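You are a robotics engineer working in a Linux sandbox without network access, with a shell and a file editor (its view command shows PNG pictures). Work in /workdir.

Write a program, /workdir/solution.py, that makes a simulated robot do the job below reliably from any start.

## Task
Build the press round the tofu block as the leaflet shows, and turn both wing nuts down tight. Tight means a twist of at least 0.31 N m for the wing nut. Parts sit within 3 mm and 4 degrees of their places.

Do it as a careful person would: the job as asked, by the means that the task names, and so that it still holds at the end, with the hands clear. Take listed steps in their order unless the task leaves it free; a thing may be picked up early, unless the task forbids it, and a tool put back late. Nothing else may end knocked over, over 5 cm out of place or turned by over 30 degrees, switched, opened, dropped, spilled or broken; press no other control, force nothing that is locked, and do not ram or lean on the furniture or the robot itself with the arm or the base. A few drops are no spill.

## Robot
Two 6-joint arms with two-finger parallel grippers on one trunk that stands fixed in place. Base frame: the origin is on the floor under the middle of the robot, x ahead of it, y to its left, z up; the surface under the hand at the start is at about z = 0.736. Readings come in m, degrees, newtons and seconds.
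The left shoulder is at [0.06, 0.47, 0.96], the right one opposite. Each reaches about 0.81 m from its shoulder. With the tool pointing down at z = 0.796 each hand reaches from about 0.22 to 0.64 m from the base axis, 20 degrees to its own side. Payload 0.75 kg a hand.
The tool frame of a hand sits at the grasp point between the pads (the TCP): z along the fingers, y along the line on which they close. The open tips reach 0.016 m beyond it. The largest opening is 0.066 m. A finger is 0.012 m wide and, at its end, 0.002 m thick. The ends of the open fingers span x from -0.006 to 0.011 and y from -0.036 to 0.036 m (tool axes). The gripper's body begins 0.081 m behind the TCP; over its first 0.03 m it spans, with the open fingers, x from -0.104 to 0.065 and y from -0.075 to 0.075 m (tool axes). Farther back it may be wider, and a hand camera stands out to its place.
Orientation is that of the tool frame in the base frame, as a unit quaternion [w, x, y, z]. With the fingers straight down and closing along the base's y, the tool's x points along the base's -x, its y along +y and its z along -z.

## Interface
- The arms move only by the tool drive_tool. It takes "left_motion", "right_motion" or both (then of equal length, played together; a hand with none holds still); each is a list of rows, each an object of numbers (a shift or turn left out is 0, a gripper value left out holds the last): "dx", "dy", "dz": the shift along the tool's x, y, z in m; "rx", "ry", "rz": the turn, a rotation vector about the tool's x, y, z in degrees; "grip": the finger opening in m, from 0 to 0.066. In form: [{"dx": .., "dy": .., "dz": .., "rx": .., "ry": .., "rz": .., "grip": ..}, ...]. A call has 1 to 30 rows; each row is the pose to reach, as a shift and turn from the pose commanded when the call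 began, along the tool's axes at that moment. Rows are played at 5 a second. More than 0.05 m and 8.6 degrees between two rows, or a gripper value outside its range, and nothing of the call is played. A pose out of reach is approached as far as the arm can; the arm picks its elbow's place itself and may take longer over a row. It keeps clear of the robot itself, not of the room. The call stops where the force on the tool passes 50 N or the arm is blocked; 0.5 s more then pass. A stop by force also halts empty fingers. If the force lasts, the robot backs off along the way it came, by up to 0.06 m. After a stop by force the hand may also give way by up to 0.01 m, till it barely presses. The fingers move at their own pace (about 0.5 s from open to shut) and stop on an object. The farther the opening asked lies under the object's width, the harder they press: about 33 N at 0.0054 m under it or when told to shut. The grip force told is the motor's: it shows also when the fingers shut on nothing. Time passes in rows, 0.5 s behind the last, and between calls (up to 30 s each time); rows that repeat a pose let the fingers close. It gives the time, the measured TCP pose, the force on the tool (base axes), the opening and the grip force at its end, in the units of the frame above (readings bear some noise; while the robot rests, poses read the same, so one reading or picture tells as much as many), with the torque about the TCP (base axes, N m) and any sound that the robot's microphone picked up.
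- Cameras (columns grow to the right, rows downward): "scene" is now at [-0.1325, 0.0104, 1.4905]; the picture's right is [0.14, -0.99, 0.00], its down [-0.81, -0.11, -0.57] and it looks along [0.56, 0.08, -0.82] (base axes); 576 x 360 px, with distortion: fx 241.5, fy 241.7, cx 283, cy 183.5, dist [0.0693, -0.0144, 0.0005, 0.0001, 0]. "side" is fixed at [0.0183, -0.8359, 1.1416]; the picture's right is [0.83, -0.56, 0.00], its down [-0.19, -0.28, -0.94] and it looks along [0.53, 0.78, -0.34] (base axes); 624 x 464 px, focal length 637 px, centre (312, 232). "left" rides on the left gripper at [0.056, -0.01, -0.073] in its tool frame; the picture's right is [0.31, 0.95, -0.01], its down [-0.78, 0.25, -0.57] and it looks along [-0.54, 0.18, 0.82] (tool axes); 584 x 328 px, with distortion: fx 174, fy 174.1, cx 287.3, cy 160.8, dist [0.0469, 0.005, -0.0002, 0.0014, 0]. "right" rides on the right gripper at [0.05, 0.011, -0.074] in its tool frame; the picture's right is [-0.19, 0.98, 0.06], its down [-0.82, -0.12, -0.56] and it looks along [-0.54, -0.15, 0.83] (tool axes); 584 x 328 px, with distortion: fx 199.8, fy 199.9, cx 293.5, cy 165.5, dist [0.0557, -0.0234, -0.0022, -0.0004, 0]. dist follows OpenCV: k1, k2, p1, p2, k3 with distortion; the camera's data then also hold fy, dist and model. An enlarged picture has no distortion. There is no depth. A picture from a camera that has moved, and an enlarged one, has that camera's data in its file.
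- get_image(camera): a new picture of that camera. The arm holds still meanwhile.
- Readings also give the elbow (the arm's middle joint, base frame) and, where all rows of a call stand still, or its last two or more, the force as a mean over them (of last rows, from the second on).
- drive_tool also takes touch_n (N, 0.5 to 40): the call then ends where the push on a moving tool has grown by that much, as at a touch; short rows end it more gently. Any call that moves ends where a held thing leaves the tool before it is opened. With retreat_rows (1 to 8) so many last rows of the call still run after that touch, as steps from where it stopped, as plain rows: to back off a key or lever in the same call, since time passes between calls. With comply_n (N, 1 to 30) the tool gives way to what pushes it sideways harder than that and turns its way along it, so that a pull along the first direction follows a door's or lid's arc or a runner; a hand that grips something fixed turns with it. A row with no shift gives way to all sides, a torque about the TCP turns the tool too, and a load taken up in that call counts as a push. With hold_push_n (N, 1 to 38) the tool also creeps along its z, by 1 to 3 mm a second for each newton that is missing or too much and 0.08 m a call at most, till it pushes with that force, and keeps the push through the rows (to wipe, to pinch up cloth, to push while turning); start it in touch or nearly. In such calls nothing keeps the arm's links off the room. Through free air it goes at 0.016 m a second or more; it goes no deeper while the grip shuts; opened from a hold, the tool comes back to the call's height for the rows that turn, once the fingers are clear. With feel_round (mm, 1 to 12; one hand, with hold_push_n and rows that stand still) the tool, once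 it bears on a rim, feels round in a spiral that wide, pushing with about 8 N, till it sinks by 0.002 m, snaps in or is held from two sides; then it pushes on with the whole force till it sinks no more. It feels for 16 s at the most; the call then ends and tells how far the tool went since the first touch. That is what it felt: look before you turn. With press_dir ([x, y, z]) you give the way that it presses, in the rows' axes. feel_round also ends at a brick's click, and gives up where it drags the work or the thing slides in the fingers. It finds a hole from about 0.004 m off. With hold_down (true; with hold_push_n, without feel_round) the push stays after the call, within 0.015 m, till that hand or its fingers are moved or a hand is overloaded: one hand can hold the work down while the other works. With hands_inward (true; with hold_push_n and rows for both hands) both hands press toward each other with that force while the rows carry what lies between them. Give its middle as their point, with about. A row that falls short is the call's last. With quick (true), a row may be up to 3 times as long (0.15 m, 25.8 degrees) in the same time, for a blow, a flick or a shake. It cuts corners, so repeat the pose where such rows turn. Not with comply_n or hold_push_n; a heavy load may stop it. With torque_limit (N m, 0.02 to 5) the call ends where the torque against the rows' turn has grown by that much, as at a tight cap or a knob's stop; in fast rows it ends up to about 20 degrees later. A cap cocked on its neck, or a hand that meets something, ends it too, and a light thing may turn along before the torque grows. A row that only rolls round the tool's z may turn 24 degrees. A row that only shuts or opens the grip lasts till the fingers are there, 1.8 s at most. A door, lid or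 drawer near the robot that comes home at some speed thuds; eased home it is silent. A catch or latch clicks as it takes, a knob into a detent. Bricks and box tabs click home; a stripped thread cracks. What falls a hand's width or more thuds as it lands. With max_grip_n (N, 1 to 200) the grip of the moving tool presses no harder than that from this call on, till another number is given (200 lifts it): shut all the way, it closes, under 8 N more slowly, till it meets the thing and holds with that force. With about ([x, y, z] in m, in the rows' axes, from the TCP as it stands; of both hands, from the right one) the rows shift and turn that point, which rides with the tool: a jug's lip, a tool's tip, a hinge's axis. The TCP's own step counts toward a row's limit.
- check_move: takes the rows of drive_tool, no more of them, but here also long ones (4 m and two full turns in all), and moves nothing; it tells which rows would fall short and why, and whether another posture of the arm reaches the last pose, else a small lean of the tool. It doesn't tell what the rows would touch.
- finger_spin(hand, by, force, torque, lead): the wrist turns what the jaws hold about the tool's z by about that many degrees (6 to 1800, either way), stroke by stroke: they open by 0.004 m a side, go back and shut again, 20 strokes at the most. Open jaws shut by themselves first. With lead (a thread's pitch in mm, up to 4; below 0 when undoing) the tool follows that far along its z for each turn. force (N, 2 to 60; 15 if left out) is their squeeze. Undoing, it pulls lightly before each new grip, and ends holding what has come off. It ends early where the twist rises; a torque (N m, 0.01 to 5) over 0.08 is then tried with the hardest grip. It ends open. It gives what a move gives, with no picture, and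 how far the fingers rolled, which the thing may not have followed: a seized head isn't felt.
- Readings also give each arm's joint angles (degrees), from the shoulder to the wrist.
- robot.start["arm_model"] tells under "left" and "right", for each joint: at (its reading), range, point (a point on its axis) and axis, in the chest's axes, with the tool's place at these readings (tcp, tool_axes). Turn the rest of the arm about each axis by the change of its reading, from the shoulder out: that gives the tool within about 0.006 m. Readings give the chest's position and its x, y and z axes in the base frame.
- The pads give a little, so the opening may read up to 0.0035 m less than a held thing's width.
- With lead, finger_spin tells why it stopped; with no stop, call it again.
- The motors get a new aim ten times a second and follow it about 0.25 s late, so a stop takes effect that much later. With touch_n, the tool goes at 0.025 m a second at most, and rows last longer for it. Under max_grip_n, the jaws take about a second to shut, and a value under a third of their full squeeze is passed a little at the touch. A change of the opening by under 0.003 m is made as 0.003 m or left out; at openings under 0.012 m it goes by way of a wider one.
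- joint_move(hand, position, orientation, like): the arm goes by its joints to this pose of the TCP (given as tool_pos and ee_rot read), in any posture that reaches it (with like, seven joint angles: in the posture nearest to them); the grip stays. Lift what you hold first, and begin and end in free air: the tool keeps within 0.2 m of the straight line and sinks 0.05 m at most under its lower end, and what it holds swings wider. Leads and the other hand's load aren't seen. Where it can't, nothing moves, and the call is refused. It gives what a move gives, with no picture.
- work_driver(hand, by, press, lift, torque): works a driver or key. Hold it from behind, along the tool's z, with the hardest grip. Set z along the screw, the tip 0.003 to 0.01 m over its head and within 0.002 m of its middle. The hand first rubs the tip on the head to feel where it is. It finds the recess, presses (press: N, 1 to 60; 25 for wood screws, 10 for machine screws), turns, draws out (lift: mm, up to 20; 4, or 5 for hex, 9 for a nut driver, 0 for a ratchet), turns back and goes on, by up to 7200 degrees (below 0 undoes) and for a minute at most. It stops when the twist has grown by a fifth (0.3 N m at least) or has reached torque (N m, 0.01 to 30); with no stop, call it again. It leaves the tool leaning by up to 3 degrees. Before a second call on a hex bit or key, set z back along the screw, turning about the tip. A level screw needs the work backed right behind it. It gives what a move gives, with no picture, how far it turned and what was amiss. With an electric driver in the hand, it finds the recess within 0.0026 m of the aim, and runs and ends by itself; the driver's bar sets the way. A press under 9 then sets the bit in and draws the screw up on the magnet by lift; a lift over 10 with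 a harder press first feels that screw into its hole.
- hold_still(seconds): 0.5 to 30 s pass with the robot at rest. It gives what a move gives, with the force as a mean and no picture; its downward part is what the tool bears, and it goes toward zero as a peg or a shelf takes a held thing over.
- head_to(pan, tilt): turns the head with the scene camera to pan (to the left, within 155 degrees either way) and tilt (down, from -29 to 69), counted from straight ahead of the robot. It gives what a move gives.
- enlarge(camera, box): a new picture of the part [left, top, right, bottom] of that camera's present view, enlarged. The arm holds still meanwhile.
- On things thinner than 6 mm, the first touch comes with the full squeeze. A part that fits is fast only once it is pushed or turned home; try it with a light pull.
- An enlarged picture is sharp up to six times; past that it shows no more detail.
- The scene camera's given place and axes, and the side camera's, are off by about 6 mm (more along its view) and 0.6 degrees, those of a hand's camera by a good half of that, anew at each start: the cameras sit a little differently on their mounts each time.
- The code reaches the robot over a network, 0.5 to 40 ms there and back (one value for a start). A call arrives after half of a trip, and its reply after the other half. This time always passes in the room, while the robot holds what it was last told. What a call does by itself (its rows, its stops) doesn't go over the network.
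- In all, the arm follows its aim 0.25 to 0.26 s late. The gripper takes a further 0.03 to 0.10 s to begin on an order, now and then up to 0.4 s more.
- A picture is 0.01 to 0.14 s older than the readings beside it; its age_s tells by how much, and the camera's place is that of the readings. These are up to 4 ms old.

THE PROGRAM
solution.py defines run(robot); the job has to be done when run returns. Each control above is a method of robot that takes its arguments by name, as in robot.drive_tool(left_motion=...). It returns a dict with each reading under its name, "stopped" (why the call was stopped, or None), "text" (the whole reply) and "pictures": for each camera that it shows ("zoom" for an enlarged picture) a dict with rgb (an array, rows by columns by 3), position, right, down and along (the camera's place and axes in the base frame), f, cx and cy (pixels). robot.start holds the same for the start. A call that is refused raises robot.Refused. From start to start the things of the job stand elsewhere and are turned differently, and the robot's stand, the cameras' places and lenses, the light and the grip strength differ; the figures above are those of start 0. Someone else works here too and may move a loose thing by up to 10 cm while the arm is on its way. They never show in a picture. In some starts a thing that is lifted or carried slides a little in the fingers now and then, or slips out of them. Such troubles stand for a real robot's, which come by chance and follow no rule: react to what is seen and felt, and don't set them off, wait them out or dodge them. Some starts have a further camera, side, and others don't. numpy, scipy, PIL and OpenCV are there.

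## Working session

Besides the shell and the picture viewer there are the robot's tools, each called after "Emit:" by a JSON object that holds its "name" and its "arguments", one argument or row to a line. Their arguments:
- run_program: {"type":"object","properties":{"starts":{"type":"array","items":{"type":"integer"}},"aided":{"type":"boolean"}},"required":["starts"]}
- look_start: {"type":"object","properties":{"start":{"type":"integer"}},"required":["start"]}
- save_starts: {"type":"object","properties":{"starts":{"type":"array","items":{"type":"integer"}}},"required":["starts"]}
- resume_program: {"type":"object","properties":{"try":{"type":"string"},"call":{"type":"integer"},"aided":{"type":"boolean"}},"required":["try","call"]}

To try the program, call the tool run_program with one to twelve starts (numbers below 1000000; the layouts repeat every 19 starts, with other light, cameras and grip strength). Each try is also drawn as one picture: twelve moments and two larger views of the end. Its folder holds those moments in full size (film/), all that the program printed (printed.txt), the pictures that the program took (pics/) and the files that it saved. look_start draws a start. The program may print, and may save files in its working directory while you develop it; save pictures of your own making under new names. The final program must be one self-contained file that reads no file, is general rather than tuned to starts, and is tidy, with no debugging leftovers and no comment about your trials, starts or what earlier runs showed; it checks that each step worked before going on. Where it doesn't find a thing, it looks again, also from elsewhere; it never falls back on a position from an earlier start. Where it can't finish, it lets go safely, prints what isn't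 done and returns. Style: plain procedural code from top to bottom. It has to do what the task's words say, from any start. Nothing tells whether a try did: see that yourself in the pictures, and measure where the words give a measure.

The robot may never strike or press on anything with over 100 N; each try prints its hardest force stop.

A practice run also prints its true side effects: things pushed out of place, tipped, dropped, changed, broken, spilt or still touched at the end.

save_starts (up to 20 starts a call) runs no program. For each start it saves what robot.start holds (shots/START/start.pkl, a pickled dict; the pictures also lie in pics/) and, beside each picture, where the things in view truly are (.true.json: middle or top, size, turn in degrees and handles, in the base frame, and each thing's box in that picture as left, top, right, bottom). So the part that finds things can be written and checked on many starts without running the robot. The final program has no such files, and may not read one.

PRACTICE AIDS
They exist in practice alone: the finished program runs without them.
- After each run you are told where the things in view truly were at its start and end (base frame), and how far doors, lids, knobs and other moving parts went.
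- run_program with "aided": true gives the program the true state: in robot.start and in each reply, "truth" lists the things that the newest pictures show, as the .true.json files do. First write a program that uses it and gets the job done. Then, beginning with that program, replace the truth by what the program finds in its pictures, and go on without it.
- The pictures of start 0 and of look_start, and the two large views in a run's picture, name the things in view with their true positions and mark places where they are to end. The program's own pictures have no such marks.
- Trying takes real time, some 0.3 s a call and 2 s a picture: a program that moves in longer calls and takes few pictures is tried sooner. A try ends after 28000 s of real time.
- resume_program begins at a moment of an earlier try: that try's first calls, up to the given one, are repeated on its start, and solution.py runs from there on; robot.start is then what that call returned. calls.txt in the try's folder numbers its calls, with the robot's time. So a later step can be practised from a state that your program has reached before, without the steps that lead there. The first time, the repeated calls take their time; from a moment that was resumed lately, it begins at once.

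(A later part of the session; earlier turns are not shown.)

```bash
cd /workdir && cat src/a_geometry.py src/b_shapes.py src/e_kinematics.py src/f_motion.py
```

```text
"""Builds the tofu press round the tofu block and tightens both wing nuts.

The parts are found by fitting their shapes to the edges in the pictures. The same fit tells where a hand truly is
and how a part sits in its fingers, so every part is aimed by sight and checked once it has been let go.
"""
import itertools

import cv2
import numpy as np
from scipy.ndimage import gaussian_filter1d
from scipy.spatial import ConvexHull
from scipy.spatial.transform import Rotation

MM = 0.001
DEG = np.pi / 180
X, Y, Z = np.eye(3)


class Failed(Exception):
    """A step did not work."""


# ---------------------------------------------------------------- geometry

def unit(v):
    return v / (np.linalg.norm(v, axis=-1, keepdims=True) + 1e-12)


def length(v):
    return float(np.linalg.norm(v))


def wrap(angle, period=2 * np.pi):
    return (angle + period / 2) % period - period / 2


def ramp(value, low, high):
    return np.clip((value - low) / (high - low), 0, 1)


def interpolate(wanted, marks, rows):
    return np.stack([np.interp(wanted, marks, column) for column in np.transpose(rows)], 1)


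def shift(by):
    pose = np.eye(4)
    pose[:3, 3] = by
    return pose


def turn(vector, about=(0, 0, 0)):
    pose = np.eye(4)
    pose[:3, :3] = cv2.Rodrigues(np.array(vector, float))[0]
    pose[:3, 3] = about - pose[:3, :3] @ about
    return pose


def turn_vector(pose):
    return Rotation.from_matrix(pose[:3, :3]).as_rotvec()


def inverse(pose):
    result = np.eye(4)
    result[:3, :3] = pose[:3, :3].T
    result[:3, 3] = -pose[:3, 3] @ pose[:3, :3]
    return result


def carry_points(pose, points):
    return np.asarray(points) @ pose[:3, :3].T + pose[:3, 3]


def twist(vector, about):
    """The motion that turns by vector[3:] about a point and shifts by vector[:3]."""
    return shift(vector[:3]) @ turn(vector[3:], about)


def difference(pose, goal):
    """The shift and turn that take pose to goal."""
    return np.r_[goal[:3, 3] - pose[:3, 3], turn_vector(goal @ inverse(pose))]


def turned_like(seat, pose):
    """The seat, turned end for end if the pose is."""
    return seat @ turn(Z * np.pi * (pose[:3, 0] @ seat[:3, 0] < 0))


def offset_from(pose, seat):
    return difference(turned_like(seat, pose), pose)


def between(pose, goal, share):
    return twist(difference(pose, goal) * share, pose[:3, 3]) @ pose


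def yaw_of(pose):
    return np.arctan2(pose[1, 0], pose[0, 0])


def level_pose(place, yaw):
    return shift(place) @ turn(Z * yaw)



# ---------------------------------------------------------------- shapes
# A shape is drawn in mm, with x along its length and its origin under its middle. It has lines (edges that can be
# seen) and solids (convex pieces that hide things and can be bumped into). A body is a shape with a pose.

PLAIN, WOOD, WHITE, GREEN, BLUE, BLACK, ANY = range(7)
DECK, BED, ROD_X, ROD_TOP = 22, 26, 103, 138
SIDE_Y, END_X, BOARD, NOTCH_WIDTH, NOTCH_DEPTH = 35, 67, 12, 13.5, 10.3
TOFU, PLATE, BAR, COLLAR, HUB = 40, 34, 18, 10, 10
WING_SPAN, DISH_FLOOR, TIP = 42, 4, 16


def new_shape():
    return dict(lines=[], solids=[])


def add_line(shape, a, b, face1, face2, radius, paint, trust=1.0):
    """A straight edge between two faces, rounded with that radius."""
    a, b, face1, face2 = (np.array(v, float) for v in (a, b, face1, face2))
    size = length(b - a)
    along = (b - a) / size
    gap = min(radius + 0.7, size / 2)
    steps = np.linspace(gap, size - gap, max(1, int(size - 2 * gap)))
    core = a + steps[:, None] * along - radius * (face1 + face2) / max(1 + face1 @ face2, 0.2)
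    shape["lines"].append((core, along, face1, face2, radius, paint, trust))


def add_solid(shape, corners, paint, radius=0.0):
    corners = np.array(corners, float)
    planes = np.unique(np.round(ConvexHull(corners).equations, 5), axis=0)
    shape["solids"].append(dict(corners=corners, planes=planes, paint=paint, skin=0.2 + 0.35 * radius))


def box_corners(low, high):
    return [(x, y, z) for x in (low[0], high[0]) for y in (low[1], high[1]) for z in (low[2], high[2])]


def add_outline(shape, outline, width, radius, paint, trust=1.0):
    """The edges of an anticlockwise outline in x and z that is drawn out along y."""
    corners = np.array([(x, 0, z) for x, z in outline], float)
    ways = unit(np.roll(corners, -1, 0) - corners)
    faces = np.cross(Y, ways)
    for i, a in enumerate(corners):
        b = corners[(i + 1) % len(corners)]
        for side in (Y, -Y):
            add_line(shape, a + side * width / 2, b + side * width / 2, faces[i], side, radius, paint, trust)
        if faces[i - 1] @ ways[i] < 0:
            add_line(shape, a - Y * width / 2, a + Y * width / 2, faces[i - 1], faces[i], radius, paint, trust)


def add_block(shape, long, wide, foot, top, radius, paint, trust=1.0):
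    half = long / 2
    add_outline(shape, [(-half, foot), (half, foot), (half, top), (-half, top)], wide, radius, paint, trust)
    add_solid(shape, box_corners((-half, -wide / 2, foot), (half, wide / 2, top)), paint, radius)


def ring_ways(count):
    angles = np.arange(count) * 2 * np.pi / count
    return np.stack([np.cos(angles), np.sin(angles), 0 * angles], 1)


def add_circle(shape, centre, size, face, outward, radius, paint, trust=1.0):
    ways = ring_ways(int(8 * size))
    core = np.array(centre) + ways * size - radius * (face + outward * ways)
    for part in np.array_split(np.arange(len(ways)), 6):
        shape["lines"].append((core[part], np.cross(Z, ways[part]), face, outward * ways[part], radius, paint, trust))


def add_round(shape, x, size, foot, top, paint, trust=1.0):
    """An upright cylinder with its two flanks."""
    steps = np.linspace(foot + 1.5, top - 1.5, int(top - foot - 2))
    for along in (Z, -Z):
        shape["lines"].append((X * x + steps[:, None] * Z, along, 0 * Z, 0 * Z, size, paint, trust))
    add_solid(shape, [X * x + way * size + Z * z for way in ring_ways(12) for z in (foot, top)], paint, 1.0)


def distinct_ways(ways):
    return np.unique(np.round(ways * np.sign(ways @ [1, 0.31, 0.17])[:, None], 4), axis=0)


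def finished(shape, size):
    """The shape in metres (size is that of one drawn mm), with its lines as arrays of samples."""
    lines = shape["lines"]
    result = dict(solids=[], edges=np.eye(3), size=size)
    for solid in shape["solids"]:
        corners = solid["corners"] * size
        result["solids"].append(dict(corners=corners, planes=solid["planes"] * [1, 1, 1, size], paint=solid["paint"],
                                     skin=solid["skin"] * size, middle=corners.mean(0),
                                     span=np.linalg.norm(corners - corners.mean(0), axis=1).max()))
    result["corners"] = np.concatenate([solid["corners"] for solid in result["solids"]])
    result["firsts"] = np.cumsum([0] + [len(solid["corners"]) for solid in result["solids"]])[:-1]
    result["faces"] = distinct_ways(np.concatenate([solid["planes"][:, :3] for solid in result["solids"]]))
    result["span"] = np.linalg.norm(result["corners"], axis=1).max()
    result["top"] = result["corners"][:, 2].max()
    if lines:
        for column, name in enumerate(("core", "along", "face1", "face2")):
            result[name] = np.concatenate([np.broadcast_to(line[column], line[0].shape) for line in lines])
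        for column, name in enumerate(("radius", "paint", "trust"), 4):
            result[name] = np.concatenate([np.full(len(line[0]), line[column]) for line in lines])
        result["line"] = np.concatenate([np.full(len(line[0]), i) for i, line in enumerate(lines)])
        result["step"] = np.concatenate([np.arange(len(line[0])) - len(line[0]) // 2 for line in lines])
        result["core"] = result["core"] * size
        result["radius"] = result["radius"] * size
    return result


def box_shape(low, high):
    shape = new_shape()
    add_solid(shape, box_corners(low, high), ANY)
    return finished(shape, MM)


def board_shape(notch_at, high, below, above):
    shape = new_shape()
    half, t = notch_at + 1.5 * BOARD, BOARD / 2
    inner, outer = notch_at - NOTCH_WIDTH / 2, notch_at + NOTCH_WIDTH / 2
    rims = []
    for notched in (below, above):
        notch = [(-outer, 0), (-outer, NOTCH_DEPTH), (-inner, NOTCH_DEPTH), (-inner, 0)] if notched else []
        rims.append([(-half, 0)] + notch + [(-x, z) for x, z in notch[::-1]] + [(half, 0)])
    add_outline(shape, rims[0] + [(-x, high - z) for x, z in rims[1]], BOARD, 0.7, WOOD)
    add_solid(shape, box_corners((-half, -t, NOTCH_DEPTH * below), (half, t, high - NOTCH_DEPTH * above)), WOOD)
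    for low, top in ((-half, -outer), (-inner, inner), (outer, half)):
        add_solid(shape, box_corners((low, -t, 0), (top, t, high)), WOOD, 0.7)
    return shape


def dish_shape():
    shape = new_shape()
    add_solid(shape, box_corners((-69, -37, 0), (69, 37, DISH_FLOOR)), BLUE)
    for out, along, far, half in ((X, Y, 72.5, 31), (-X, Y, 72.5, 31), (Y, X, 40.5, 63), (-Y, X, 40.5, 63)):
        a, b = out * far + along * half, out * far - along * half
        add_line(shape, a + 8 * Z, b + 8 * Z, out, Z, 1.0, BLUE)
        add_line(shape, a - 2 * out, b - 2 * out, out, -Z, 1.0, BLUE, 0.5)
        add_line(shape, a + 8 * Z - 3 * out, b + 8 * Z - 3 * out, -out, Z, 0.5, BLUE, 0.5)
        add_solid(shape, box_corners(b - 3 * out - 5 * along, a + 5 * along + 8 * Z), BLUE)
    return shape


def tofu_shape(wide):
    shape = new_shape()
    add_block(shape, 114, wide, 0, TOFU, 2.5, WHITE)
    return shape


def part_shapes(size):
    shapes = {kind: new_shape() for kind in ("base", "plate", "bar", "collar", "nut")}
    shapes["tofu"] = tofu_shape(50)
    shapes["narrow side"] = board_shape(END_X, 20, False, True)
    shapes["wide end"] = board_shape(SIDE_Y, 40, True, True)
    shapes["wide side"] = board_shape(END_X, 40, True, True)
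    shapes["narrow end"] = board_shape(SIDE_Y, 20, True, False)
    add_block(shapes["base"], 244, 136, 4, DECK, 2.0, WOOD)
    add_block(shapes["base"], 120, 57, DECK, BED, 0.3, WOOD, 0.5)
    add_block(shapes["plate"], 119, 55, 0, 12, 1.5, WOOD)
    add_block(shapes["plate"], 72, 24, 12, PLATE, 1.5, WOOD)
    add_block(shapes["bar"], 244, 28, 0, BAR, 0.8, WOOD)
    for side in (-1, 1):
        x = side * ROD_X
        add_round(shapes["base"], x, 3.8, DECK + 6, ROD_TOP, ANY)
        add_circle(shapes["base"], (x, 0, ROD_TOP), 3.8, Z, 1, 1.0, ANY, 0.5)
        add_solid(shapes["base"], [X * x + way * 7.5 + Z * z for way in ring_ways(6) for z in (DECK, DECK + 6)], ANY)
        add_circle(shapes["bar"], (x, 0, BAR), 4.8, Z, -1, 0.0, WOOD, 0.5)
        wing = [(7.6, 1.4), (11.5, 1.4), (20.9, 10.6), (20.9, 19.6), (13, 19.8), (7.6, 11)]
        wing = [(side * along, z) for along, z in wing][::side]
        add_outline(shapes["nut"], wing, 3.7, 0.3, WOOD)
        add_solid(shapes["nut"], [(along, y, z) for along, z in wing for y in (-1.85, 1.85)], WOOD)
    for kind, paint, radius, hole, high in (("collar", GREEN, 10.8, 4.7, COLLAR), ("nut", WOOD, 8.25, 4.2, HUB)):
        add_round(shapes[kind], 0, radius, 0, high, paint)
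        add_circle(shapes[kind], Z * high, radius, Z, 1, 0.7, paint)
        add_circle(shapes[kind], Z * 0, radius, -Z, 1, 0.7, paint)
        add_circle(shapes[kind], Z * high, hole, Z, -1, 0.0, paint, 0.4)
    return {kind: finished(shape, size) for kind, shape in shapes.items()}


def gripper_shape(opening, lens):
    """The gripper in its tool frame; lens is the place of its camera. Only the fingers' ends have lines."""
    shape = new_shape()
    sections = ((-2.3, 7.7, 0, 1.6, TIP), (-14.4, 14.2, 3.4, 16.6, -17), (-28, 28, 5, 27, -40), (-27, 27, 6, 27, -50),
                (-20, 20, 6, 27, -72))
    for side in (-1, 1):
        levels = np.array([[(x, side * (opening / MM / 2 + y), z) for x, y in ((x0, y0), (x1, y0), (x1, y1), (x0, y1))]
                           for x0, x1, y0, y1, z in sections])
        tip, upper = levels[:2]
        faces = unit(np.cross(np.roll(tip, -1, 0) - tip, upper - tip))
        faces *= np.sign(((tip - levels[:2].mean((0, 1))) * faces).sum(1))[:, None]
        for i in range(4):
            add_line(shape, tip[i], upper[i], faces[i - 1], faces[i], 0.1, BLACK)
            add_line(shape, tip[i - 1], tip[i], faces[i - 1], Z, 0.1, BLACK)
        add_solid(shape, np.concatenate(levels[:2]), BLACK)
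        add_solid(shape, np.concatenate(levels[1:]), BLACK)
    rail = box_corners((-20, -75, -101), (20, 75, -74))
    flange = box_corners((-21, -75, -101), (21, 75, -96)) + box_corners((-37, -20, -101), (37, 20, -96))
    motor = box_corners((-42, -16, -190), (20, 16, -101))
    bracket = [(x, y, z) for y in (-22, 22)
               for x, z in ((-42, -135), (-42, -116), (-104, -92), (-118, -116), (-76, -140))]
    camera = box_corners(lens / MM - (10, 15, 24), lens / MM + (20, 15, 6))
    for corners in (rail, flange, motor, bracket, camera):
        add_solid(shape, corners, BLACK)
    shape = finished(shape, MM)
    shape["edges"] = distinct_ways(np.r_[shape["along"], [Z]])
    return shape


def gaps(shape, poses, bodies, far=0.03):
    """For each pose of the shape, how far it is at least from the nearest of the bodies (far at the most)."""
    result = np.full(len(poses), far)
    for body in bodies:
        other = body["shape"]
        local = inverse(body["pose"]) @ np.asarray(poses)
        axes = local[:, :3, :3].swapaxes(1, 2)
        corners = shape["corners"] @ axes + local[:, None, :3, 3]
        apart = np.maximum(corners.min(1) - other["corners"].max(0), other["corners"].min(0) - corners.max(1))
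        near = np.flatnonzero(apart.max(1) < far)
        if len(near):
            crossed = np.cross((shape["edges"] @ axes[near])[:, :, None], other["edges"]).reshape(len(near), -1, 3)
            ways = np.concatenate([unit(crossed + 1e-6), shape["faces"] @ axes[near],
                                   np.tile(other["faces"], (len(near), 1, 1))], 1).swapaxes(1, 2)
            own, theirs = (np.float32(points @ ways) for points in (corners[near], other["corners"]))
            low, high = (end.reduceat(own, shape["firsts"], 1)[:, :, None] for end in (np.minimum, np.maximum))
            under, over = (end.reduceat(theirs, other["firsts"], 1)[:, None] for end in (np.minimum, np.maximum))
            result[near] = np.minimum(result[near], np.maximum(low - over, under - high).max(3).min((1, 2)))
    return result


def lowest(shape, poses):
    poses = np.asarray(poses)
    return (poses[..., 2, :3] @ shape["corners"].T).min(-1) + poses[..., 2, 3]


# ---------------------------------------------------------------- the arms' kinematics
# Joints, in radians and with the same sense on both sides: waist, shoulder, elbow, forearm roll, wrist, hand roll.

UPPER_ARM, UPPER_ARM_LEAN, FOREARM, HAND = 0.30585, 11.22 * DEG, 0.3, 0.2
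JOINT_AXES = np.array([Z, Y, Y, Z, Y, Z])
LOWEST = np.array([-150, -60, 26, -100, 14, -168]) * DEG
HIGHEST = np.array([150, 69, 150, 100, 120, 168]) * DEG
TABLE = 0.736
MIDDLE = np.array([0.45, 0, TABLE])


def solve_joints(arm, poses):
    """The joints that give these tool poses. Out of reach, the elbow comes out below its limit."""
    axes = poses[..., :3, :3]
    wrist = poses[..., :3, 3] - HAND * axes[..., 2] - arm["shoulder"]
    span = np.linalg.norm(wrist, axis=-1)
    waist = np.arctan2(wrist[..., 1], wrist[..., 0])
    bend = np.arccos(np.clip((span ** 2 - UPPER_ARM ** 2 - FOREARM ** 2) / (2 * UPPER_ARM * FOREARM), -1, 1))
    upper = np.arccos(wrist[..., 2] / span) - np.arctan2(FOREARM * np.sin(bend), UPPER_ARM + FOREARM * np.cos(bend))
    forearm = Rotation.from_euler("ZY", np.stack([waist, upper + bend], -1)).as_matrix()
    rest = np.swapaxes(forearm, -1, -2) @ axes
    return np.stack([waist, upper - UPPER_ARM_LEAN, bend + UPPER_ARM_LEAN, np.arctan2(rest[..., 1, 2], rest[..., 0, 2]),
                     np.arccos(np.clip(rest[..., 2, 2], -1, 1)), np.arctan2(rest[..., 2, 1], -rest[..., 2, 0])], -1)


def arm_frames(arm, joints):
    """The frame behind each joint, and last the tool's."""
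    elbow = UPPER_ARM * (np.sin(UPPER_ARM_LEAN) * X + np.cos(UPPER_ARM_LEAN) * Z)
    frames = [shift(arm["shoulder"])]
    for link, axis, angle in zip((0, 0, elbow, FOREARM * Z, 0, 0), JOINT_AXES, joints):
        frames.append(frames[-1] @ shift(link) @ turn(axis * angle))
    return np.array(frames[1:] + [frames[-1] @ shift(HAND * Z)])


def within_limits(joints):
    return ((joints > LOWEST) & (joints < HIGHEST)).all(-1)


# ---------------------------------------------------------------- where a hand truly is
# An arm's error is a shift and turn of the whole arm, a stretch of the room, a shift of the tool, the joints' offsets,
# a wobble of two wrist joints, and a remainder that holds only near the present pose. A Kalman filter follows it.

WHOLE, STRETCH, TOOL, OFFSETS, WOBBLE, LOCAL = slice(6), 6, slice(7, 10), slice(10, 16), slice(16, 20), slice(20, 26)
ERROR_SPREAD = np.r_[[10 * MM] * 3, [0.6 * DEG] * 3, 0.015, [0.8 * MM] * 3, np.r_[0.7, 0.4, 0.3, 2.2, 2.4, 1.8] * DEG,
                     [0.15 * DEG] * 4, [0.35 * MM] * 3, [0.07 * DEG] * 3]


def joint_offsets(error, joints):
    offsets = error[OFFSETS] + 0 * joints
    offsets[..., 3:5] += error[WOBBLE][:2] * np.sin(joints[..., 3:5]) + error[WOBBLE][2:] * np.cos(joints[..., 3:5])
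    return offsets


def stretched(poses, factor):
    poses = np.array(poses)
    poses[..., :3, 3] = MIDDLE + (poses[..., :3, 3] - MIDDLE) * factor
    return poses


def true_pose(arm, joints, change=0):
    """Where the tool is when the joints read so."""
    error = arm["error"] + change
    pose = stretched(arm_frames(arm, joints + joint_offsets(error, joints))[-1], 1 + error[STRETCH])
    return twist(error[WHOLE], MIDDLE) @ pose @ shift(error[TOOL]) @ twist(error[LOCAL], 0 * Z)


def hand_pose(arm):
    return true_pose(arm, arm["joints"])


def joints_for(arm, poses):
    """What the joints must read for the tool to be truly at these poses."""
    error = arm["error"]
    poses = inverse(twist(error[WHOLE], MIDDLE)) @ poses @ inverse(shift(error[TOOL]) @ twist(error[LOCAL], 0 * Z))
    joints = solve_joints(arm, stretched(poses, 1 / (1 + error[STRETCH])))
    return joints - joint_offsets(error, joints - error[OFFSETS])


def error_effects(arm, joints):
    pose = true_pose(arm, joints)
    return np.array([difference(pose, true_pose(arm, joints, 1e-5 * way)) for way in np.eye(len(ERROR_SPREAD))]).T / 1e-5


def learn_error(arm, joints, pose, doubt):
    """Takes in that the tool was seen at this pose, with that doubt left, while the joints read so."""
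    effects = error_effects(arm, joints)
    expected = effects @ arm["doubt"] @ effects.T
    gain = np.linalg.solve(expected, effects @ arm["doubt"]).T
    for _ in range(2):
        arm["error"] = arm["error"] + gain @ difference(true_pose(arm, joints), pose)
    arm["doubt"] = arm["doubt"] - gain @ (expected - doubt) @ gain.T


def forget_error(arm, which, factor=1.0):
    arm["error"][which] = 0
    arm["doubt"][which, :] = arm["doubt"][:, which] = 0
    own = np.arange(len(ERROR_SPREAD))[which]
    arm["doubt"][own, own] = (factor * ERROR_SPREAD[which]) ** 2


# ---------------------------------------------------------------- moving the arms
# A joint comes to rest short of its command, by an amount that depends on the way it went. The command leads by that.

SIDES = ("left", "right")
OPEN = 0.066
WEIGHTS = {"tofu": 2.5, "plate": 0.8, "bar": 0.8, "wide side": 0.5, "wide end": 0.3, "narrow side": 0.25}


def new_arm(start, side):
    model = start["arm_model"][side]
    chest = shift(start["chest position"])
    chest[:3, :3] = np.transpose(start["chest axes"])
    tool = shift(model["tcp"])
    tool[:3, :3] = Rotation.from_matrix(np.transpose(model["tool_axes"])).as_matrix()
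    arm = dict(side=side, shoulder=carry_points(chest, model["point"][1]), error=0 * ERROR_SPREAD,
               doubt=np.diag(ERROR_SPREAD ** 2), mount=inverse(chest @ tool) @ camera_pose(start["pictures"][side]),
               learned=np.zeros((2, 6)), grip=OPEN, held=None)
    note_readings(arm, start)
    return arm


def note_readings(arm, reply):
    side = arm["side"]
    arm["angles"] = reply[side + "_joint angles"]
    sense = -1 if side == "left" else 1
    joints = np.delete(arm["angles"], 2) * [sense, 1, 1, sense, 1, sense] * DEG
    frames = arm_frames(arm, joints)
    place = frames[-1, :3, 3]
    rates = np.cross(np.einsum("nij,nj->ni", frames[:-1, :3, :3], JOINT_AXES), place - frames[:-1, :3, 3]).T
    arm["joints"] = joints + np.linalg.pinv(rates) @ (reply[side + "_tool_pos"] - place)
    arm["opening"] = reply[side + "_width"]
    arm["twist"] = float(frames[-1, :3, 2] @ reply[side + "_ft_torque"])


def leads(arm, joints):
    """By how much the command must lead each joint when it falls (first row) and when it grows (second row)."""
    forearm = FOREARM * np.sin(joints[1] + joints[2])
    radius = UPPER_ARM * np.sin(joints[1] + UPPER_ARM_LEAN) + forearm
    usual = [[-0.3, -4.2 * radius, -3.3 * forearm, -0.07, -0.3, -0.2], [0.3, -0.45, -0.1, 0.07, -0.15, 0.2]]
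    weight = WEIGHTS.get(arm["held"]["kind"], 0) if arm["held"] else 0
    return (usual - 0.4 * weight * np.r_[0, radius, forearm, 0, 0, 0]) * DEG + arm["learned"]


def take_command(cell, arm):
    """Commands the arm to stay where it is, so that its command is known."""
    arm["command"] = arm["joints"] + leads(arm, arm["joints"]).mean(0)
    pose = arm_frames(arm, arm["command"])[-1]
    orientation = np.roll(Rotation.from_matrix(pose[:3, :3]).as_quat(), 1)
    try:
        note_readings(arm, cell["robot"].joint_move(hand=arm["side"], position=pose[:3, 3].tolist(),
                                                    orientation=orientation.tolist(), like=arm["angles"]))
    except cell["robot"].Refused:
        arm["command"] = arm["joints"]


def play(cell, tracks, **options):
    """Plays rows of joint commands, given as (arm, rows) for one arm or both. Rows that are too long are split."""
    tracks = [(arm, np.r_[[arm["command"]], commands]) for arm, commands in tracks]
    marks = np.r_[0, np.cumsum(np.ceil(np.max([row_counts(arm, commands, 0.048) for arm, commands in tracks], 0)))]
    for first in range(1, int(marks[-1]) + 1, 30):
        motions = {}
        for arm, commands in tracks:
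            origin = inverse(arm_frames(arm, arm["command"])[-1])
            motions[arm["side"] + "_motion"] = rows = []
            for command in interpolate(np.arange(first, marks[-1] + 1)[:30], marks, commands):
                step = origin @ arm_frames(arm, command)[-1]
                values = np.r_[step[:3, 3], turn_vector(step) / DEG, arm["grip"]]
                rows.append(dict(zip(("dx", "dy", "dz", "rx", "ry", "rz", "grip"), values.tolist())))
                arm["command"] = command
        reply = cell["robot"].drive_tool(**motions, **options)
        for arm in cell["arms"]:
            note_readings(arm, reply)
        if reply["stopped"] or "out of reach" in reply["text"]:
            for arm in cell["arms"]:
                take_command(cell, arm)
            raise Failed(reply["stopped"] or "a hand could not reach its aim")


def row_counts(arm, path, pace):
    """How many rows each leg of a joint path takes at so many metres a row."""
    poses = [arm_frames(arm, joints)[-1] for joints in path]
    steps = np.array([difference(a, b) for a, b in zip(poses, poses[1:])])
    turns = np.linalg.norm(steps[:, 3:], axis=1) / min(7.5 * DEG + 0.2 * pace, pace / 0.12)
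    return np.maximum(np.linalg.norm(steps[:, :3], axis=1) / pace, turns) + 1e-6


def follow(cell, paths, pace, learn=True):
    """Moves through joint readings, given as (arm, path) for one arm or both, easing in and out."""
    legs = len(paths[0][1])
    marks = np.linspace(0, legs, legs * int(np.ceil(16 / legs)) + 1)
    fine = [interpolate(marks, np.arange(legs + 1), np.r_[[arm["joints"]], path]) for arm, path in paths]
    counts = np.max([row_counts(arm, path, pace) for (arm, _), path in zip(paths, fine)], 0)
    rows = int(counts.sum() + 3)
    speeds = np.minimum(np.minimum(np.arange(rows), np.arange(rows)[::-1]) + 1, 3)
    progress = np.r_[0, np.cumsum(speeds)] / speeds.sum() * counts.sum()
    tracks, ways = [], []
    for (arm, _), path in zip(paths, fine):
        aims = interpolate(progress, np.r_[0, np.cumsum(counts)], path)
        commands, way = [arm["command"]], np.zeros(6)
        for before, aim in zip(aims, aims[1:]):
            way = np.where(abs(aim - before) > 1e-7, np.sign(aim - before), way)
            commands.append(np.where(way == 0, commands[-1], aim + np.choose(way > 0, leads(arm, aim))))
        tracks.append((arm, commands[1:] + commands[-1:] * 2))
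        ways.append(way)
    play(cell, tracks)
    if learn:
        for (arm, _), path, way in zip(paths, fine, ways):
            short = np.clip(path[-1] - arm["joints"], -DEG, DEG) * (way != 0)
            gain = 0.3 + np.r_[0.4, 0.4, 0.3, 0, 0, 0.15] * [way < 0, way > 0]
            arm["learned"] = np.clip(arm["learned"] + gain * short, -2 * DEG, 2 * DEG)


def straight_path(arm, goal):
    pose = hand_pose(arm)
    path = joints_for(arm, np.array([between(pose, goal, share) for share in np.linspace(0, 1, 9)[1:]]))
    path[:, 5] = np.unwrap(np.r_[arm["joints"][5], path[:, 5]])[1:]
    return np.clip(path, LOWEST - 0.7 * DEG, HIGHEST + 0.7 * DEG)


def move_straight(cell, arm, goal, pace):
    follow(cell, [(arm, straight_path(arm, goal))], pace)


def set_grip(cell, arm, opening, force=200):
    """Moves the fingers. A gentle squeeze takes some seconds to build up."""
    arm["grip"] = float(np.clip(opening, 0, OPEN))
    for _ in range(6 if force < 8 else 1):
        play(cell, [(arm, [arm["command"]] * 4)], max_grip_n=force)
        print('      grip', arm["opening"] / MM, cell["robot"].last[arm["side"] + "_gripper_force"]) if force < 8 else None


def weighed_misses(pose, goal, points):
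    """How far points that ride with the tool are from their goals; height and slant count less than the rest."""
    shifts = (carry_points(goal, points) - carry_points(pose, points)) * [1, 1, 0.3]
    return np.r_[shifts.ravel() / np.sqrt(len(points)), 0.02 * difference(pose, goal)[3:]]


def step_to(cell, arm, goal, points, in_air=True):
    """A short, exact move of points that ride with the tool. Stiff joints stay still where the wrist can make up."""
    joints = joints_for(arm, goal)
    joints[5] = arm["joints"][5] + wrap(joints[5] - arm["joints"][5])
    limited = np.clip(joints, LOWEST - 0.7 * DEG, HIGHEST + 0.7 * DEG)
    still = abs(limited - arm["joints"]) < np.r_[(0.15, 0, 0.7) if in_air else (0.4, 0, 1.5), 0, 0, 0] * DEG
    free = ~still & (limited == joints)
    joints = np.where(still, arm["joints"], limited)
    misses = [weighed_misses(true_pose(arm, joints + 1e-5 * way), goal, points) for way in np.eye(7, 6)]
    joints[free] += np.linalg.lstsq((misses[6] - np.array(misses[:6])[free]).T / 1e-5, misses[6])[0]
    if abs(joints[1] - arm["joints"][1]) < 0.07 * DEG:
        joints[1] = arm["joints"][1]
    follow(cell, [(arm, [joints])], 4 * MM, in_air)


def level_misses(arm, goal, points, change=0):
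    return (carry_points(goal, points) - carry_points(true_pose(arm, arm["joints"] + change), points))[:, :2]


def steer(cell, arm, goal, points, keep, radius=0.0):
    """Brings points that ride with the tool over their goals by the wrist alone, by way of a circle if it has a radius.

    keep is the share of the wrist's present strain that is kept up against friction.
    """
    misses = np.array([level_misses(arm, goal, points, 1e-5 * way).ravel() for way in np.eye(7, 6)[3:]])
    circle = np.r_[ring_ways(10 if radius else 1) * radius, np.zeros((2, 3))][:, :2]
    changes = (misses[3] + np.tile(circle, len(points))) @ np.linalg.pinv((misses[3] - misses[:3]) / 1e-5, 0.05)
    strain = np.clip(arm["command"] - arm["joints"], -DEG, DEG)
    wrist = arm["joints"] + keep * strain + (1 - keep) * leads(arm, arm["joints"]).mean(0)
    play(cell, [(arm, np.r_[arm["command"][:3], wrist[3:]] + np.c_[0 * changes, changes])])


def centre(cell, arm, goal, points, tolerance, keep):
    for _ in range(8):
        print('      centre', difference(goal, hand_pose(arm)) / U6, '%.1f' % (np.linalg.norm(level_misses(arm, goal, points), axis=1).max() / MM))
        if np.linalg.norm(level_misses(arm, goal, points), axis=1).max() < tolerance:
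            return
        steer(cell, arm, goal, points, keep)


def height_over(arm, goal, points):
    return (carry_points(hand_pose(arm), points) - carry_points(goal, points))[:, 2].mean()


def line_up(cell, arm, goal, points, tolerance, in_air=True):
    for _ in range(3):
        step_to(cell, arm, goal, points, in_air)
        if -1.5 * MM < height_over(arm, goal, points) < 2.5 * MM:
            break
    centre(cell, arm, goal, points, tolerance, 0.5)


def sink(cell, arm, goal, points, lowest_height=0.5 * MM):
    """Goes down till the points are that high over their goals or meet a light resistance. Gives their height."""
    wanted = height = height_over(arm, goal, points)
    while height > lowest_height and height - wanted < 3 * MM:
        wanted = min(wanted, height) - 2.5 * MM
        step_to(cell, arm, shift(Z * wanted) @ goal, points, False)
        height = height_over(arm, goal, points)
        print('      sink %.1f' % (wanted / MM), difference(goal, hand_pose(arm)) / U6)
    return height
```

```bash
cd /workdir && cat src/c_vision.py src/d_search.py
```

```text
# ---------------------------------------------------------------- pictures

def camera_pose(picture):
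    axes = np.stack([picture["right"], picture["down"], picture["along"]], 1)
    pose = shift(picture["position"])
    pose[:3, :3] = Rotation.from_matrix(axes).as_matrix()
    return pose


def project(view, points):
    local = carry_points(inverse(view["pose"]), points)
    depth = local[..., 2]
    return local[..., :2] / np.maximum(depth, 1e-4)[..., None] * view["f"] + view["centre"], depth


def pixel_rays(view, pixels):
    flat = (pixels - view["centre"]) / view["f"]
    return np.concatenate([flat, np.ones_like(flat[..., :1])], -1) @ view["pose"][:3, :3].T


def on_level(view, pixels, height):
    rays = pixel_rays(view, pixels)
    eye = view["pose"][:3, 3]
    return eye + rays * (height - eye[2]) / np.minimum(rays[..., 2:], -1e-3)


def table_grey(picture, table):
    """The colour that the bare table has in this camera."""
    rgb = cv2.blur(picture["rgb"].astype(np.float32), (3, 3))[::2, ::2]
    view = dict(pose=camera_pose(picture), f=picture["f"], centre=np.array([picture["cx"], picture["cy"]]))
    rows, columns = np.indices(rgb.shape[:2]) * 2.0
    spots = on_level(view, np.stack([columns, rows], -1), table)
    colours = rgb[(abs(spots[..., 0] - 0.48) < 0.22) & (abs(spots[..., 1]) < 0.5)] + 1
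    colours = colours[colours.sum(1) > 0.6 * np.percentile(colours.sum(1), 70)]
    tints = np.log(colours[:, 0] / colours[:, 2])
    return np.median(colours[tints < np.percentile(tints, 20) + 0.12], 0)


def make_view(picture, grey, pose):
    """A picture without distortion and colour cast, with maps of how well each pixel suits each paint."""
    rgb = picture["rgb"].astype(np.float32)
    f, cx, cy = picture["f"], picture["cx"], picture["cy"]
    height, width = rgb.shape[:2]
    valid = np.ones((height, width), np.uint8)
    if np.any(picture.get("dist", 0)):
        lens = np.array([[f, 0, cx], [0, picture["fy"], cy], [0, 0, 1.0]])
        ideal = np.array([[f, 0, cx], [0, f, cy], [0, 0, 1.0]])
        maps = cv2.initUndistortRectifyMap(lens, np.array(picture["dist"], float), None, ideal, (width, height), 5)
        rgb = cv2.remap(rgb, *maps, cv2.INTER_CUBIC, borderMode=cv2.BORDER_REPLICATE).clip(0)
        valid = cv2.remap(valid, *maps, cv2.INTER_NEAREST)
    valid = cv2.erode(valid, np.ones((7, 7), np.uint8), borderValue=0)
    picture = dict(rgb=rgb.clip(0, 255).astype(np.uint8))
    rgb = rgb / grey.astype(np.float32)
    red, green, blue = cv2.split(rgb)
    light = 0.3 * red + 0.55 * green + 0.15 * blue
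    tones = cv2.merge([light, 0.7 * (red - blue), 1.2 * (green - (red + blue) / 2)])
    red, green, blue = cv2.split(cv2.GaussianBlur(rgb, (0, 0), 0.8))
    warmth = (red - blue) / (red + 0.05)
    wood = ramp(warmth, 0.2, 0.33)
    white = np.maximum(ramp(warmth, 0.04, 0.1) * ramp(red, 0.7, 1.1), ramp(light, 1.25, 1.5)) * ramp(warmth, 0.42, 0.3)
    leaf = ramp((green - red) / (green + 0.08), 0.1, 0.25) * ramp((green - blue) / (green + 0.08), -0.03, 0.04)
    plain = 1 - np.maximum(np.maximum(wood, leaf), 0.6 * white)
    cool, black = ramp(warmth, 0.02, -0.06), ramp(red, 0.95, 0.6) * (1 - wood)
    paints = np.stack([plain, wood, white, leaf, cool, black, np.full_like(red, 0.8)], -1)
    return dict(pose=pose, f=f, centre=np.array([cx, cy]) - 0.5, tones=tones, paints=paints, valid=valid > 0,
                rgb=picture["rgb"])


def in_picture(view, pixels, depth):
    height, width = view["valid"].shape
    columns = np.clip(pixels[..., 0], 0, width - 1).astype(int)
    rows = np.clip(pixels[..., 1], 0, height - 1).astype(int)
    return view["valid"][rows, columns] & (depth > 0.02)


def read_at(image, pixels):
    spots = pixels.reshape(len(pixels), -1, 2).astype(np.float32)
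    values = cv2.remap(image, spots, None, cv2.INTER_LINEAR, borderMode=cv2.BORDER_REPLICATE)
    return values.reshape(pixels.shape[:-1] + image.shape[2:])


# ---------------------------------------------------------------- fitting shapes to edges

def first_hits(eye, points, bodies):
    """Where the rays from eye through points first meet a body (1 is at the point), and the paint there."""
    reach = np.full(len(points), np.inf)
    paint = np.full(len(points), PLAIN)
    ways = unit(points - eye)
    for body in bodies:
        axes = body["pose"][:3, :3]
        start = (eye - body["pose"][:3, 3]) @ axes
        for solid in body["shape"]["solids"]:
            to_middle = axes @ (solid["middle"] - start)
            grown = body.get("margin", 0) - solid["skin"]
            span = solid["span"] + 2 * body.get("margin", 0)
            near = np.flatnonzero(to_middle @ to_middle - (ways @ to_middle) ** 2 < span ** 2)
            if not len(near):
                continue
            outside = solid["planes"][:, :3] @ start + solid["planes"][:, 3] - grown
            rate = (points[near] - eye) @ (axes @ solid["planes"][:, :3].T)
            crossing = -outside / np.where(abs(rate) < 1e-12, 1e-12, rate)
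            enter = np.where(rate < 0, crossing, 0).max(1)
            leave = np.where(rate >= 0, crossing, np.inf).min(1)
            hit = (enter < leave) & (enter < reach[near]) & (enter > 0)
            reach[near[hit]] = enter[hit]
            paint[near[hit]] = solid["paint"]
    return reach, paint


def visible_samples(view, bodies, others, spacing):
    """Points on those edges of the bodies that the view shows, about so many pixels apart."""
    eye = view["pose"][:3, 3]
    found = []
    for number, body in enumerate(bodies):
        shape = body["shape"]
        sight = unit(shape["core"] - carry_points(inverse(body["pose"]), eye))
        facing1, facing2 = -(sight * shape["face1"]).sum(1), -(sight * shape["face2"]).sum(1)
        bisector = shape["face1"] + shape["face2"]
        flank = ~bisector.any(1)
        across = np.cross(shape["along"], sight)
        slant = np.linalg.norm(across, axis=1)
        across = unit(across) * np.where((across * bisector).sum(1) < 0, -1, 1)[:, None]
        crease = np.minimum(facing1, facing2) > 0.02
        local = shape["core"] + shape["radius"][:, None] * np.where(crease[:, None], unit(bisector), across)
        points = carry_points(body["pose"], local)
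        pixels, depth = project(view, points)
        density = view["f"] / np.maximum(depth, 0.02) * MM
        stride = np.clip(np.round(spacing / (density * slant + 1e-6)), 1, 14).astype(int)
        keep = (flank | (np.maximum(facing1, facing2) > 0.02)) & (slant > 0.25) & (shape["step"] % stride == 0)
        keep = np.flatnonzero(keep & in_picture(view, pixels, depth))
        way, out = (project(view, carry_points(body["pose"], local[keep] + 1e-5 * v[keep]))[0] - pixels[keep]
                    for v in (shape["along"], across))
        normal = unit(way)[:, ::-1] * [1, -1]
        normal *= np.where((normal * out).sum(1) < 0, -1, 1)[:, None]
        found.append(dict(body=np.full(len(keep), number), local=local[keep], point=points[keep], pixel=pixels[keep],
                          normal=normal, density=density[keep], crease=crease[keep], paint=shape["paint"][keep],
                          trust=shape["trust"][keep], line=shape["line"][keep] + 1000 * number,
                          out=across[keep] @ body["pose"][:3, :3].T))
    samples = {name: np.concatenate([one[name] for one in found]) for name in found[0]}
    count = len(samples["point"])
    beside = samples["point"] + samples["out"] * (2.5 * MM / samples["density"])[:, None]
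    reach, paint = first_hits(eye, np.concatenate([samples["point"], beside]), bodies + others)
    distance = np.linalg.norm(samples["point"] - eye, axis=1)
    samples["behind"] = np.where(samples["crease"], samples["paint"], paint[count:])
    clear = (1 - reach[:count]) * distance < 0.5 * MM
    return {name: values[clear] for name, values in samples.items()}


def edge_candidates(view, samples, reach):
    """For each sample the offsets of the likeliest edges along its normal, and how good they look."""
    step = 0.5 if reach.max() < 12 else 1.0
    half = int((reach.max() + 4) / step)
    offsets = np.arange(-half, half + 1) * step
    normal = samples["normal"][:, None]
    spots = samples["pixel"][:, None] + offsets[:, None] * normal
    tones = sum(read_at(view["tones"], spots + k * normal[..., ::-1] * [1, -1]) for k in (-1.5, 0, 1.5)) / 3
    slope = gaussian_filter1d(tones, 0.8 / step, axis=1, order=1) / step
    strength = np.linalg.norm(slope, axis=2)
    contrast = 3 * strength / (tones[..., 0] + 0.3)
    paints = read_at(view["paints"], spots)
    rows = np.arange(len(spots))
    inside = np.roll(paints[rows, :, samples["paint"]], int(2 / step), 1)
    outside = np.roll(paints[rows, :, samples["behind"]], -int(3 / step), 1)
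    quality = contrast ** 2 / (contrast ** 2 + 0.1 ** 2) * (0.15 + 0.85 * inside) * (0.3 + 0.7 * outside)
    before, after = np.roll(strength, 1, 1), np.roll(strength, -1, 1)
    quality *= (strength > before) & (strength >= after) & (abs(offsets) <= reach[:, None])
    places = offsets + step * 0.5 * (before - after) / np.minimum(before + after - 2 * strength, -1e-9)
    best = np.argsort(-quality, 1)[:, :4]
    quality = np.take_along_axis(quality, best, 1)
    return np.where(quality > 0, np.take_along_axis(places, best, 1), 0), quality


def freedom(members, about, spread, axes=np.eye(3)):
    """Bodies and views that may move together. spread: the likely shifts and turns along axes, or a covariance."""
    spread = np.array(spread, float)
    if spread.ndim == 2:
        basis = np.linalg.cholesky(spread + 1e-12 * np.eye(6))
    else:
        basis = (np.kron(np.eye(2), axes) * spread)[:, spread > 0]
    return dict(members=members, about=np.array(about), basis=basis, amount=np.zeros(basis.shape[1]))


def sliding(body, far, angle):
    return freedom([body], body["pose"][:3, 3], [far, far, 0, 0, 0, angle])


def among(thing, things):
    return any(thing is other for other in things)


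def sample_rates(view, bodies, samples, freedoms):
    """How far each sample moves along its normal, in pixels, with each way in which things may move."""
    local = carry_points(inverse(view["pose"]), samples["point"])
    normal = samples["normal"]
    pull = np.c_[normal, -(normal * local[:, :2]).sum(1) / local[:, 2]] * (view["f"] / local[:, 2:])
    pull = pull @ view["pose"][:3, :3].T
    blocks = []
    for free in freedoms:
        moves = np.array([among(body, free["members"]) for body in bodies], float) - among(view, free["members"])
        rates = np.c_[pull, np.cross(samples["point"] - free["about"], pull)] @ free["basis"]
        blocks.append(rates * moves[samples["body"], None])
    return np.concatenate(blocks, 1)


def match_edges(rates, places, quality, weight, amount, starts, blurs):
    """Improves several guesses at once while the pull of the edges is narrowed; gives the best and its doubt."""
    rates, places, quality = (v.astype(np.float32) for v in (rates, places, quality))
    size = len(amount)
    steps = starts
    for blur in blurs:
        misses = places - (steps.astype(np.float32) @ rates.T)[..., None]
        likely = quality * np.exp(-0.5 * np.minimum((misses / blur) ** 2, 40))
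        total = likely.sum(2)
        pull = weight * np.minimum(total, 1) * total / (total + 0.1) / (1 + 0.3 * blur ** 2)
        miss = (likely * misses).sum(2) / (total + 1e-9)
        stiffness = (rates.T * pull[:, None]) @ rates + np.eye(size)
        steps = steps + np.linalg.solve(stiffness, ((pull * miss) @ rates - steps - amount)[..., None])[..., 0]
    scores = likely.max(2) @ np.sqrt(weight) - 0.5 * ((steps + amount) ** 2).sum(1)
    return steps[np.argmax(scores)], np.linalg.inv(stiffness[np.argmax(scores)])


def fit(views, bodies, freedoms, others=(), rounds=3, guess=True):
    """Moves what is free till the bodies' edges lie on the pictures' edges. others only hide things.

    Each body gets "seen" (its samples in sight) and "match" (the share of them that found their edge); each freedom
    gets "doubt", the covariance that is left.
    """
    random = np.random.default_rng(0)
    size = sum(len(free["amount"]) for free in freedoms)
    doubt = np.eye(size)
    for body in bodies:
        body.update(seen=0, match=0.0)
    for view in views:
        view["match"] = 0.0
    for free in freedoms:
        free["doubt"] = free["basis"] @ free["basis"].T
    for lap in range(rounds):
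        columns = []
        for number, view in enumerate(views):
            samples = visible_samples(view, bodies, list(others) + view.get("hiding", []), 9 if lap == 0 else 6)
            if len(samples["body"]) < 3:
                continue
            rates = sample_rates(view, bodies, samples, freedoms)
            spread = np.sqrt(((rates @ doubt) * rates).sum(1))
            places, quality = edge_candidates(view, samples, np.minimum(3 * spread + (5 if lap == 1 else 3), 70))
            _, line, counts = np.unique(samples["line"], return_inverse=True, return_counts=True)
            bias = 0.15 ** 2 + (np.where(samples["crease"], 0.2, 0.1) * samples["density"]) ** 2
            weight = samples["trust"] * np.where(samples["crease"], 0.4, 1) / (0.3 ** 2 + counts[line] * bias)
            columns.append((rates, places, quality, weight, spread, samples["body"], np.full(len(weight), number),
                            samples["trust"] * np.where(samples["behind"] == samples["paint"], 0.3, 1)))
            view["last"] = (samples, places, quality)
        if not columns:
            return
        rates, places, quality, weight, spread, owner, source, worth = (np.concatenate(c) for c in zip(*columns))
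        amount = np.concatenate([free["amount"] for free in freedoms])
        starts = np.zeros((1, size))
        blurs = [2.0, 1.4, 1.0, 0.8, 0.8] if lap < rounds - 1 else [1.0, 0.8, 0.8, 0.8]
        wide = np.percentile(spread, 85)
        if guess and lap == 0 and wide > 1.5:
            blur = float(np.clip(0.3 * wide, 2, 7))
            some = random.permutation(len(weight))[:300]
            guesses = random.normal(size=(3000 if wide > 5 else 400, size))
            guesses *= random.uniform(0.2, 1.3, (len(guesses), 1))
            misses = ((places[some] - (guesses @ rates[some].T)[..., None]) / blur).astype(np.float32)
            scores = (quality[some].astype(np.float32) / (1 + misses ** 2)).max(2) @ np.sqrt(weight[some])
            starts = np.r_[starts, guesses[np.argsort(-scores)[:24 if wide > 5 else 8]]]
            blurs = np.geomspace(blur * 1.2, 1.2, 9)
        step, doubt = match_edges(rates, places, quality, weight, amount, starts, blurs)
        first = 0
        for free in freedoms:
            own = slice(first, first + len(free["amount"]))
            first = own.stop
            motion = twist(free["basis"] @ step[own], free["about"])
            free["amount"] = free["amount"] + step[own]
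            free["doubt"] = free["basis"] @ doubt[own, own] @ free["basis"].T
            free["about"] = carry_points(motion, free["about"])
            for member in free["members"]:
                member["pose"] = motion @ member["pose"]
    hits = ramp((quality * np.exp(-0.5 * ((places - (rates @ step)[:, None]) / 1.3) ** 2)).max(1), 0.05, 0.4)
    for number, body in enumerate(bodies):
        own = owner == number
        body.update(seen=int(own.sum()), match=float(hits[own] @ worth[own] / (worth[own].sum() + 1e-9)))
    for number, view in enumerate(views):
        own = source == number
        view["match"] = float(hits[own] @ worth[own] / (worth[own].sum() + 1e-9))


# ---------------------------------------------------------------- searching for parts

def covered_by(view, bodies):
    """The pixels that these bodies cover."""
    mask = np.zeros(view["valid"].shape, np.uint8)
    for body in bodies:
        for solid in body["shape"]["solids"]:
            pixels, depth = project(view, carry_points(body["pose"], solid["corners"]))
            if (depth > 0.005).sum() > 2:
                cv2.fillConvexPoly(mask, cv2.convexHull(pixels[depth > 0.005].round().astype(np.int32)), 1)
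    return cv2.dilate(mask, np.ones((3, 3), np.uint8)) > 0


def values_at(view, image, points):
    pixels = (project(view, points)[0] + 0.5).clip(0, np.array(image.shape[::-1]) - 1).astype(int)
    return image[pixels[..., 1], pixels[..., 0]]


def likely_poses(view, shape, rest, area, known):
    """Poses in which the shape's outline would suit the colours in the view, with their scores.

    rest is how it lies and how high, area is (x from, x to, y from, y to), and known bodies may hide it.
    """
    bisector = shape["face1"] + shape["face2"]
    paint = shape["paint"][0]
    usable = np.flatnonzero(bisector.any(1) & (shape["paint"] == paint) & (shape["trust"] == 1))
    some = np.random.default_rng(0).permutation(usable)[:140]
    radius = np.linalg.norm(shape["core"][some], axis=1).max()
    step = np.clip(radius / 8, 2 * MM, 4 * MM)
    edge = shape["core"][some] + shape["radius"][some, None] * bisector[some]
    inner, outer = edge - 0.5 * step * bisector[some], edge + 0.8 * step * bisector[some]
    covered = covered_by(view, known + view.get("hiding", []))
    fresh = view["paints"][..., paint] * view["valid"] * ~covered
    painted, bare = fresh + 0.55 * covered, 1 - fresh
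    places = np.mgrid[area[0]:area[1]:step, area[2]:area[3]:step, 0:1].reshape(3, -1).T
    middle = carry_points(rest, inner.mean(0))
    places = places[values_at(view, cv2.dilate(fresh, np.ones((15, 15), np.uint8)), places + middle * Z) > 0.4]
    poses, scores = [], []
    for yaw in np.arange(0, np.pi if abs(rest[2, 2]) > 0.9 else 2 * np.pi, step / radius):
        pose = turn(Z * yaw) @ shift(-middle * [1, 1, 0]) @ rest
        cover = values_at(view, painted, places[:, None] + carry_points(pose, inner[:14])).mean(1)
        best = np.argsort(-cover)[:400]
        spots = places[best[cover[best] > 0.45]][:, None]
        inside, outside = spots + carry_points(pose, inner), spots + carry_points(pose, outer)
        sight = (inside - view["pose"][:3, 3]) @ pose[:3, :3]
        rim = (sight * shape["face1"][some]).sum(2) * (sight * shape["face2"][some]).sum(2) < 0
        suits = values_at(view, painted, inside) * (0.3 + 0.7 * values_at(view, bare, outside))
        score = (suits * rim).sum(1) / (rim.sum(1) + 1)
        for best in np.argsort(-score)[:12]:
            poses.append(shift(spots[best, 0]) @ pose)
            scores.append(score[best])
    return [(scores[i], poses[i]) for i in np.argsort(scores)[::-1] if scores[i] > 0.35]


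def same_place(pose, other, radius):
    turned = np.sqrt(max(0, 1 - (pose[:3, 0] @ other[:3, 0]) ** 2)) + length(pose[:3, 2] - other[:3, 2])
    return length(pose[:3, 3] - other[:3, 3]) + turned * radius < 0.1 * radius + 9 * MM


def search(views, shape, rests, area, known, tries=6):
    """The bodies of this shape that the views seem to show, the likeliest first."""
    guesses = [guess for view in views for rest in rests for guess in likely_poses(view, shape, rest, area, known)]
    radius = np.linalg.norm(shape["core"], axis=1).max()
    tried, found = [], []
    for score, pose in sorted(guesses, key=lambda guess: -guess[0]):
        if len(tried) < tries and not any(same_place(pose, other, radius) for other in tried):
            tried.append(pose)
            body = dict(shape=shape, pose=pose)
            fit(views, [body], [sliding(body, 3 * MM, 4 * MM / radius)], known)
            body["merit"] = 0.75 * body["match"] + 0.25 * score
            found.append(body)
    return sorted(found, key=lambda body: -body["merit"])
```

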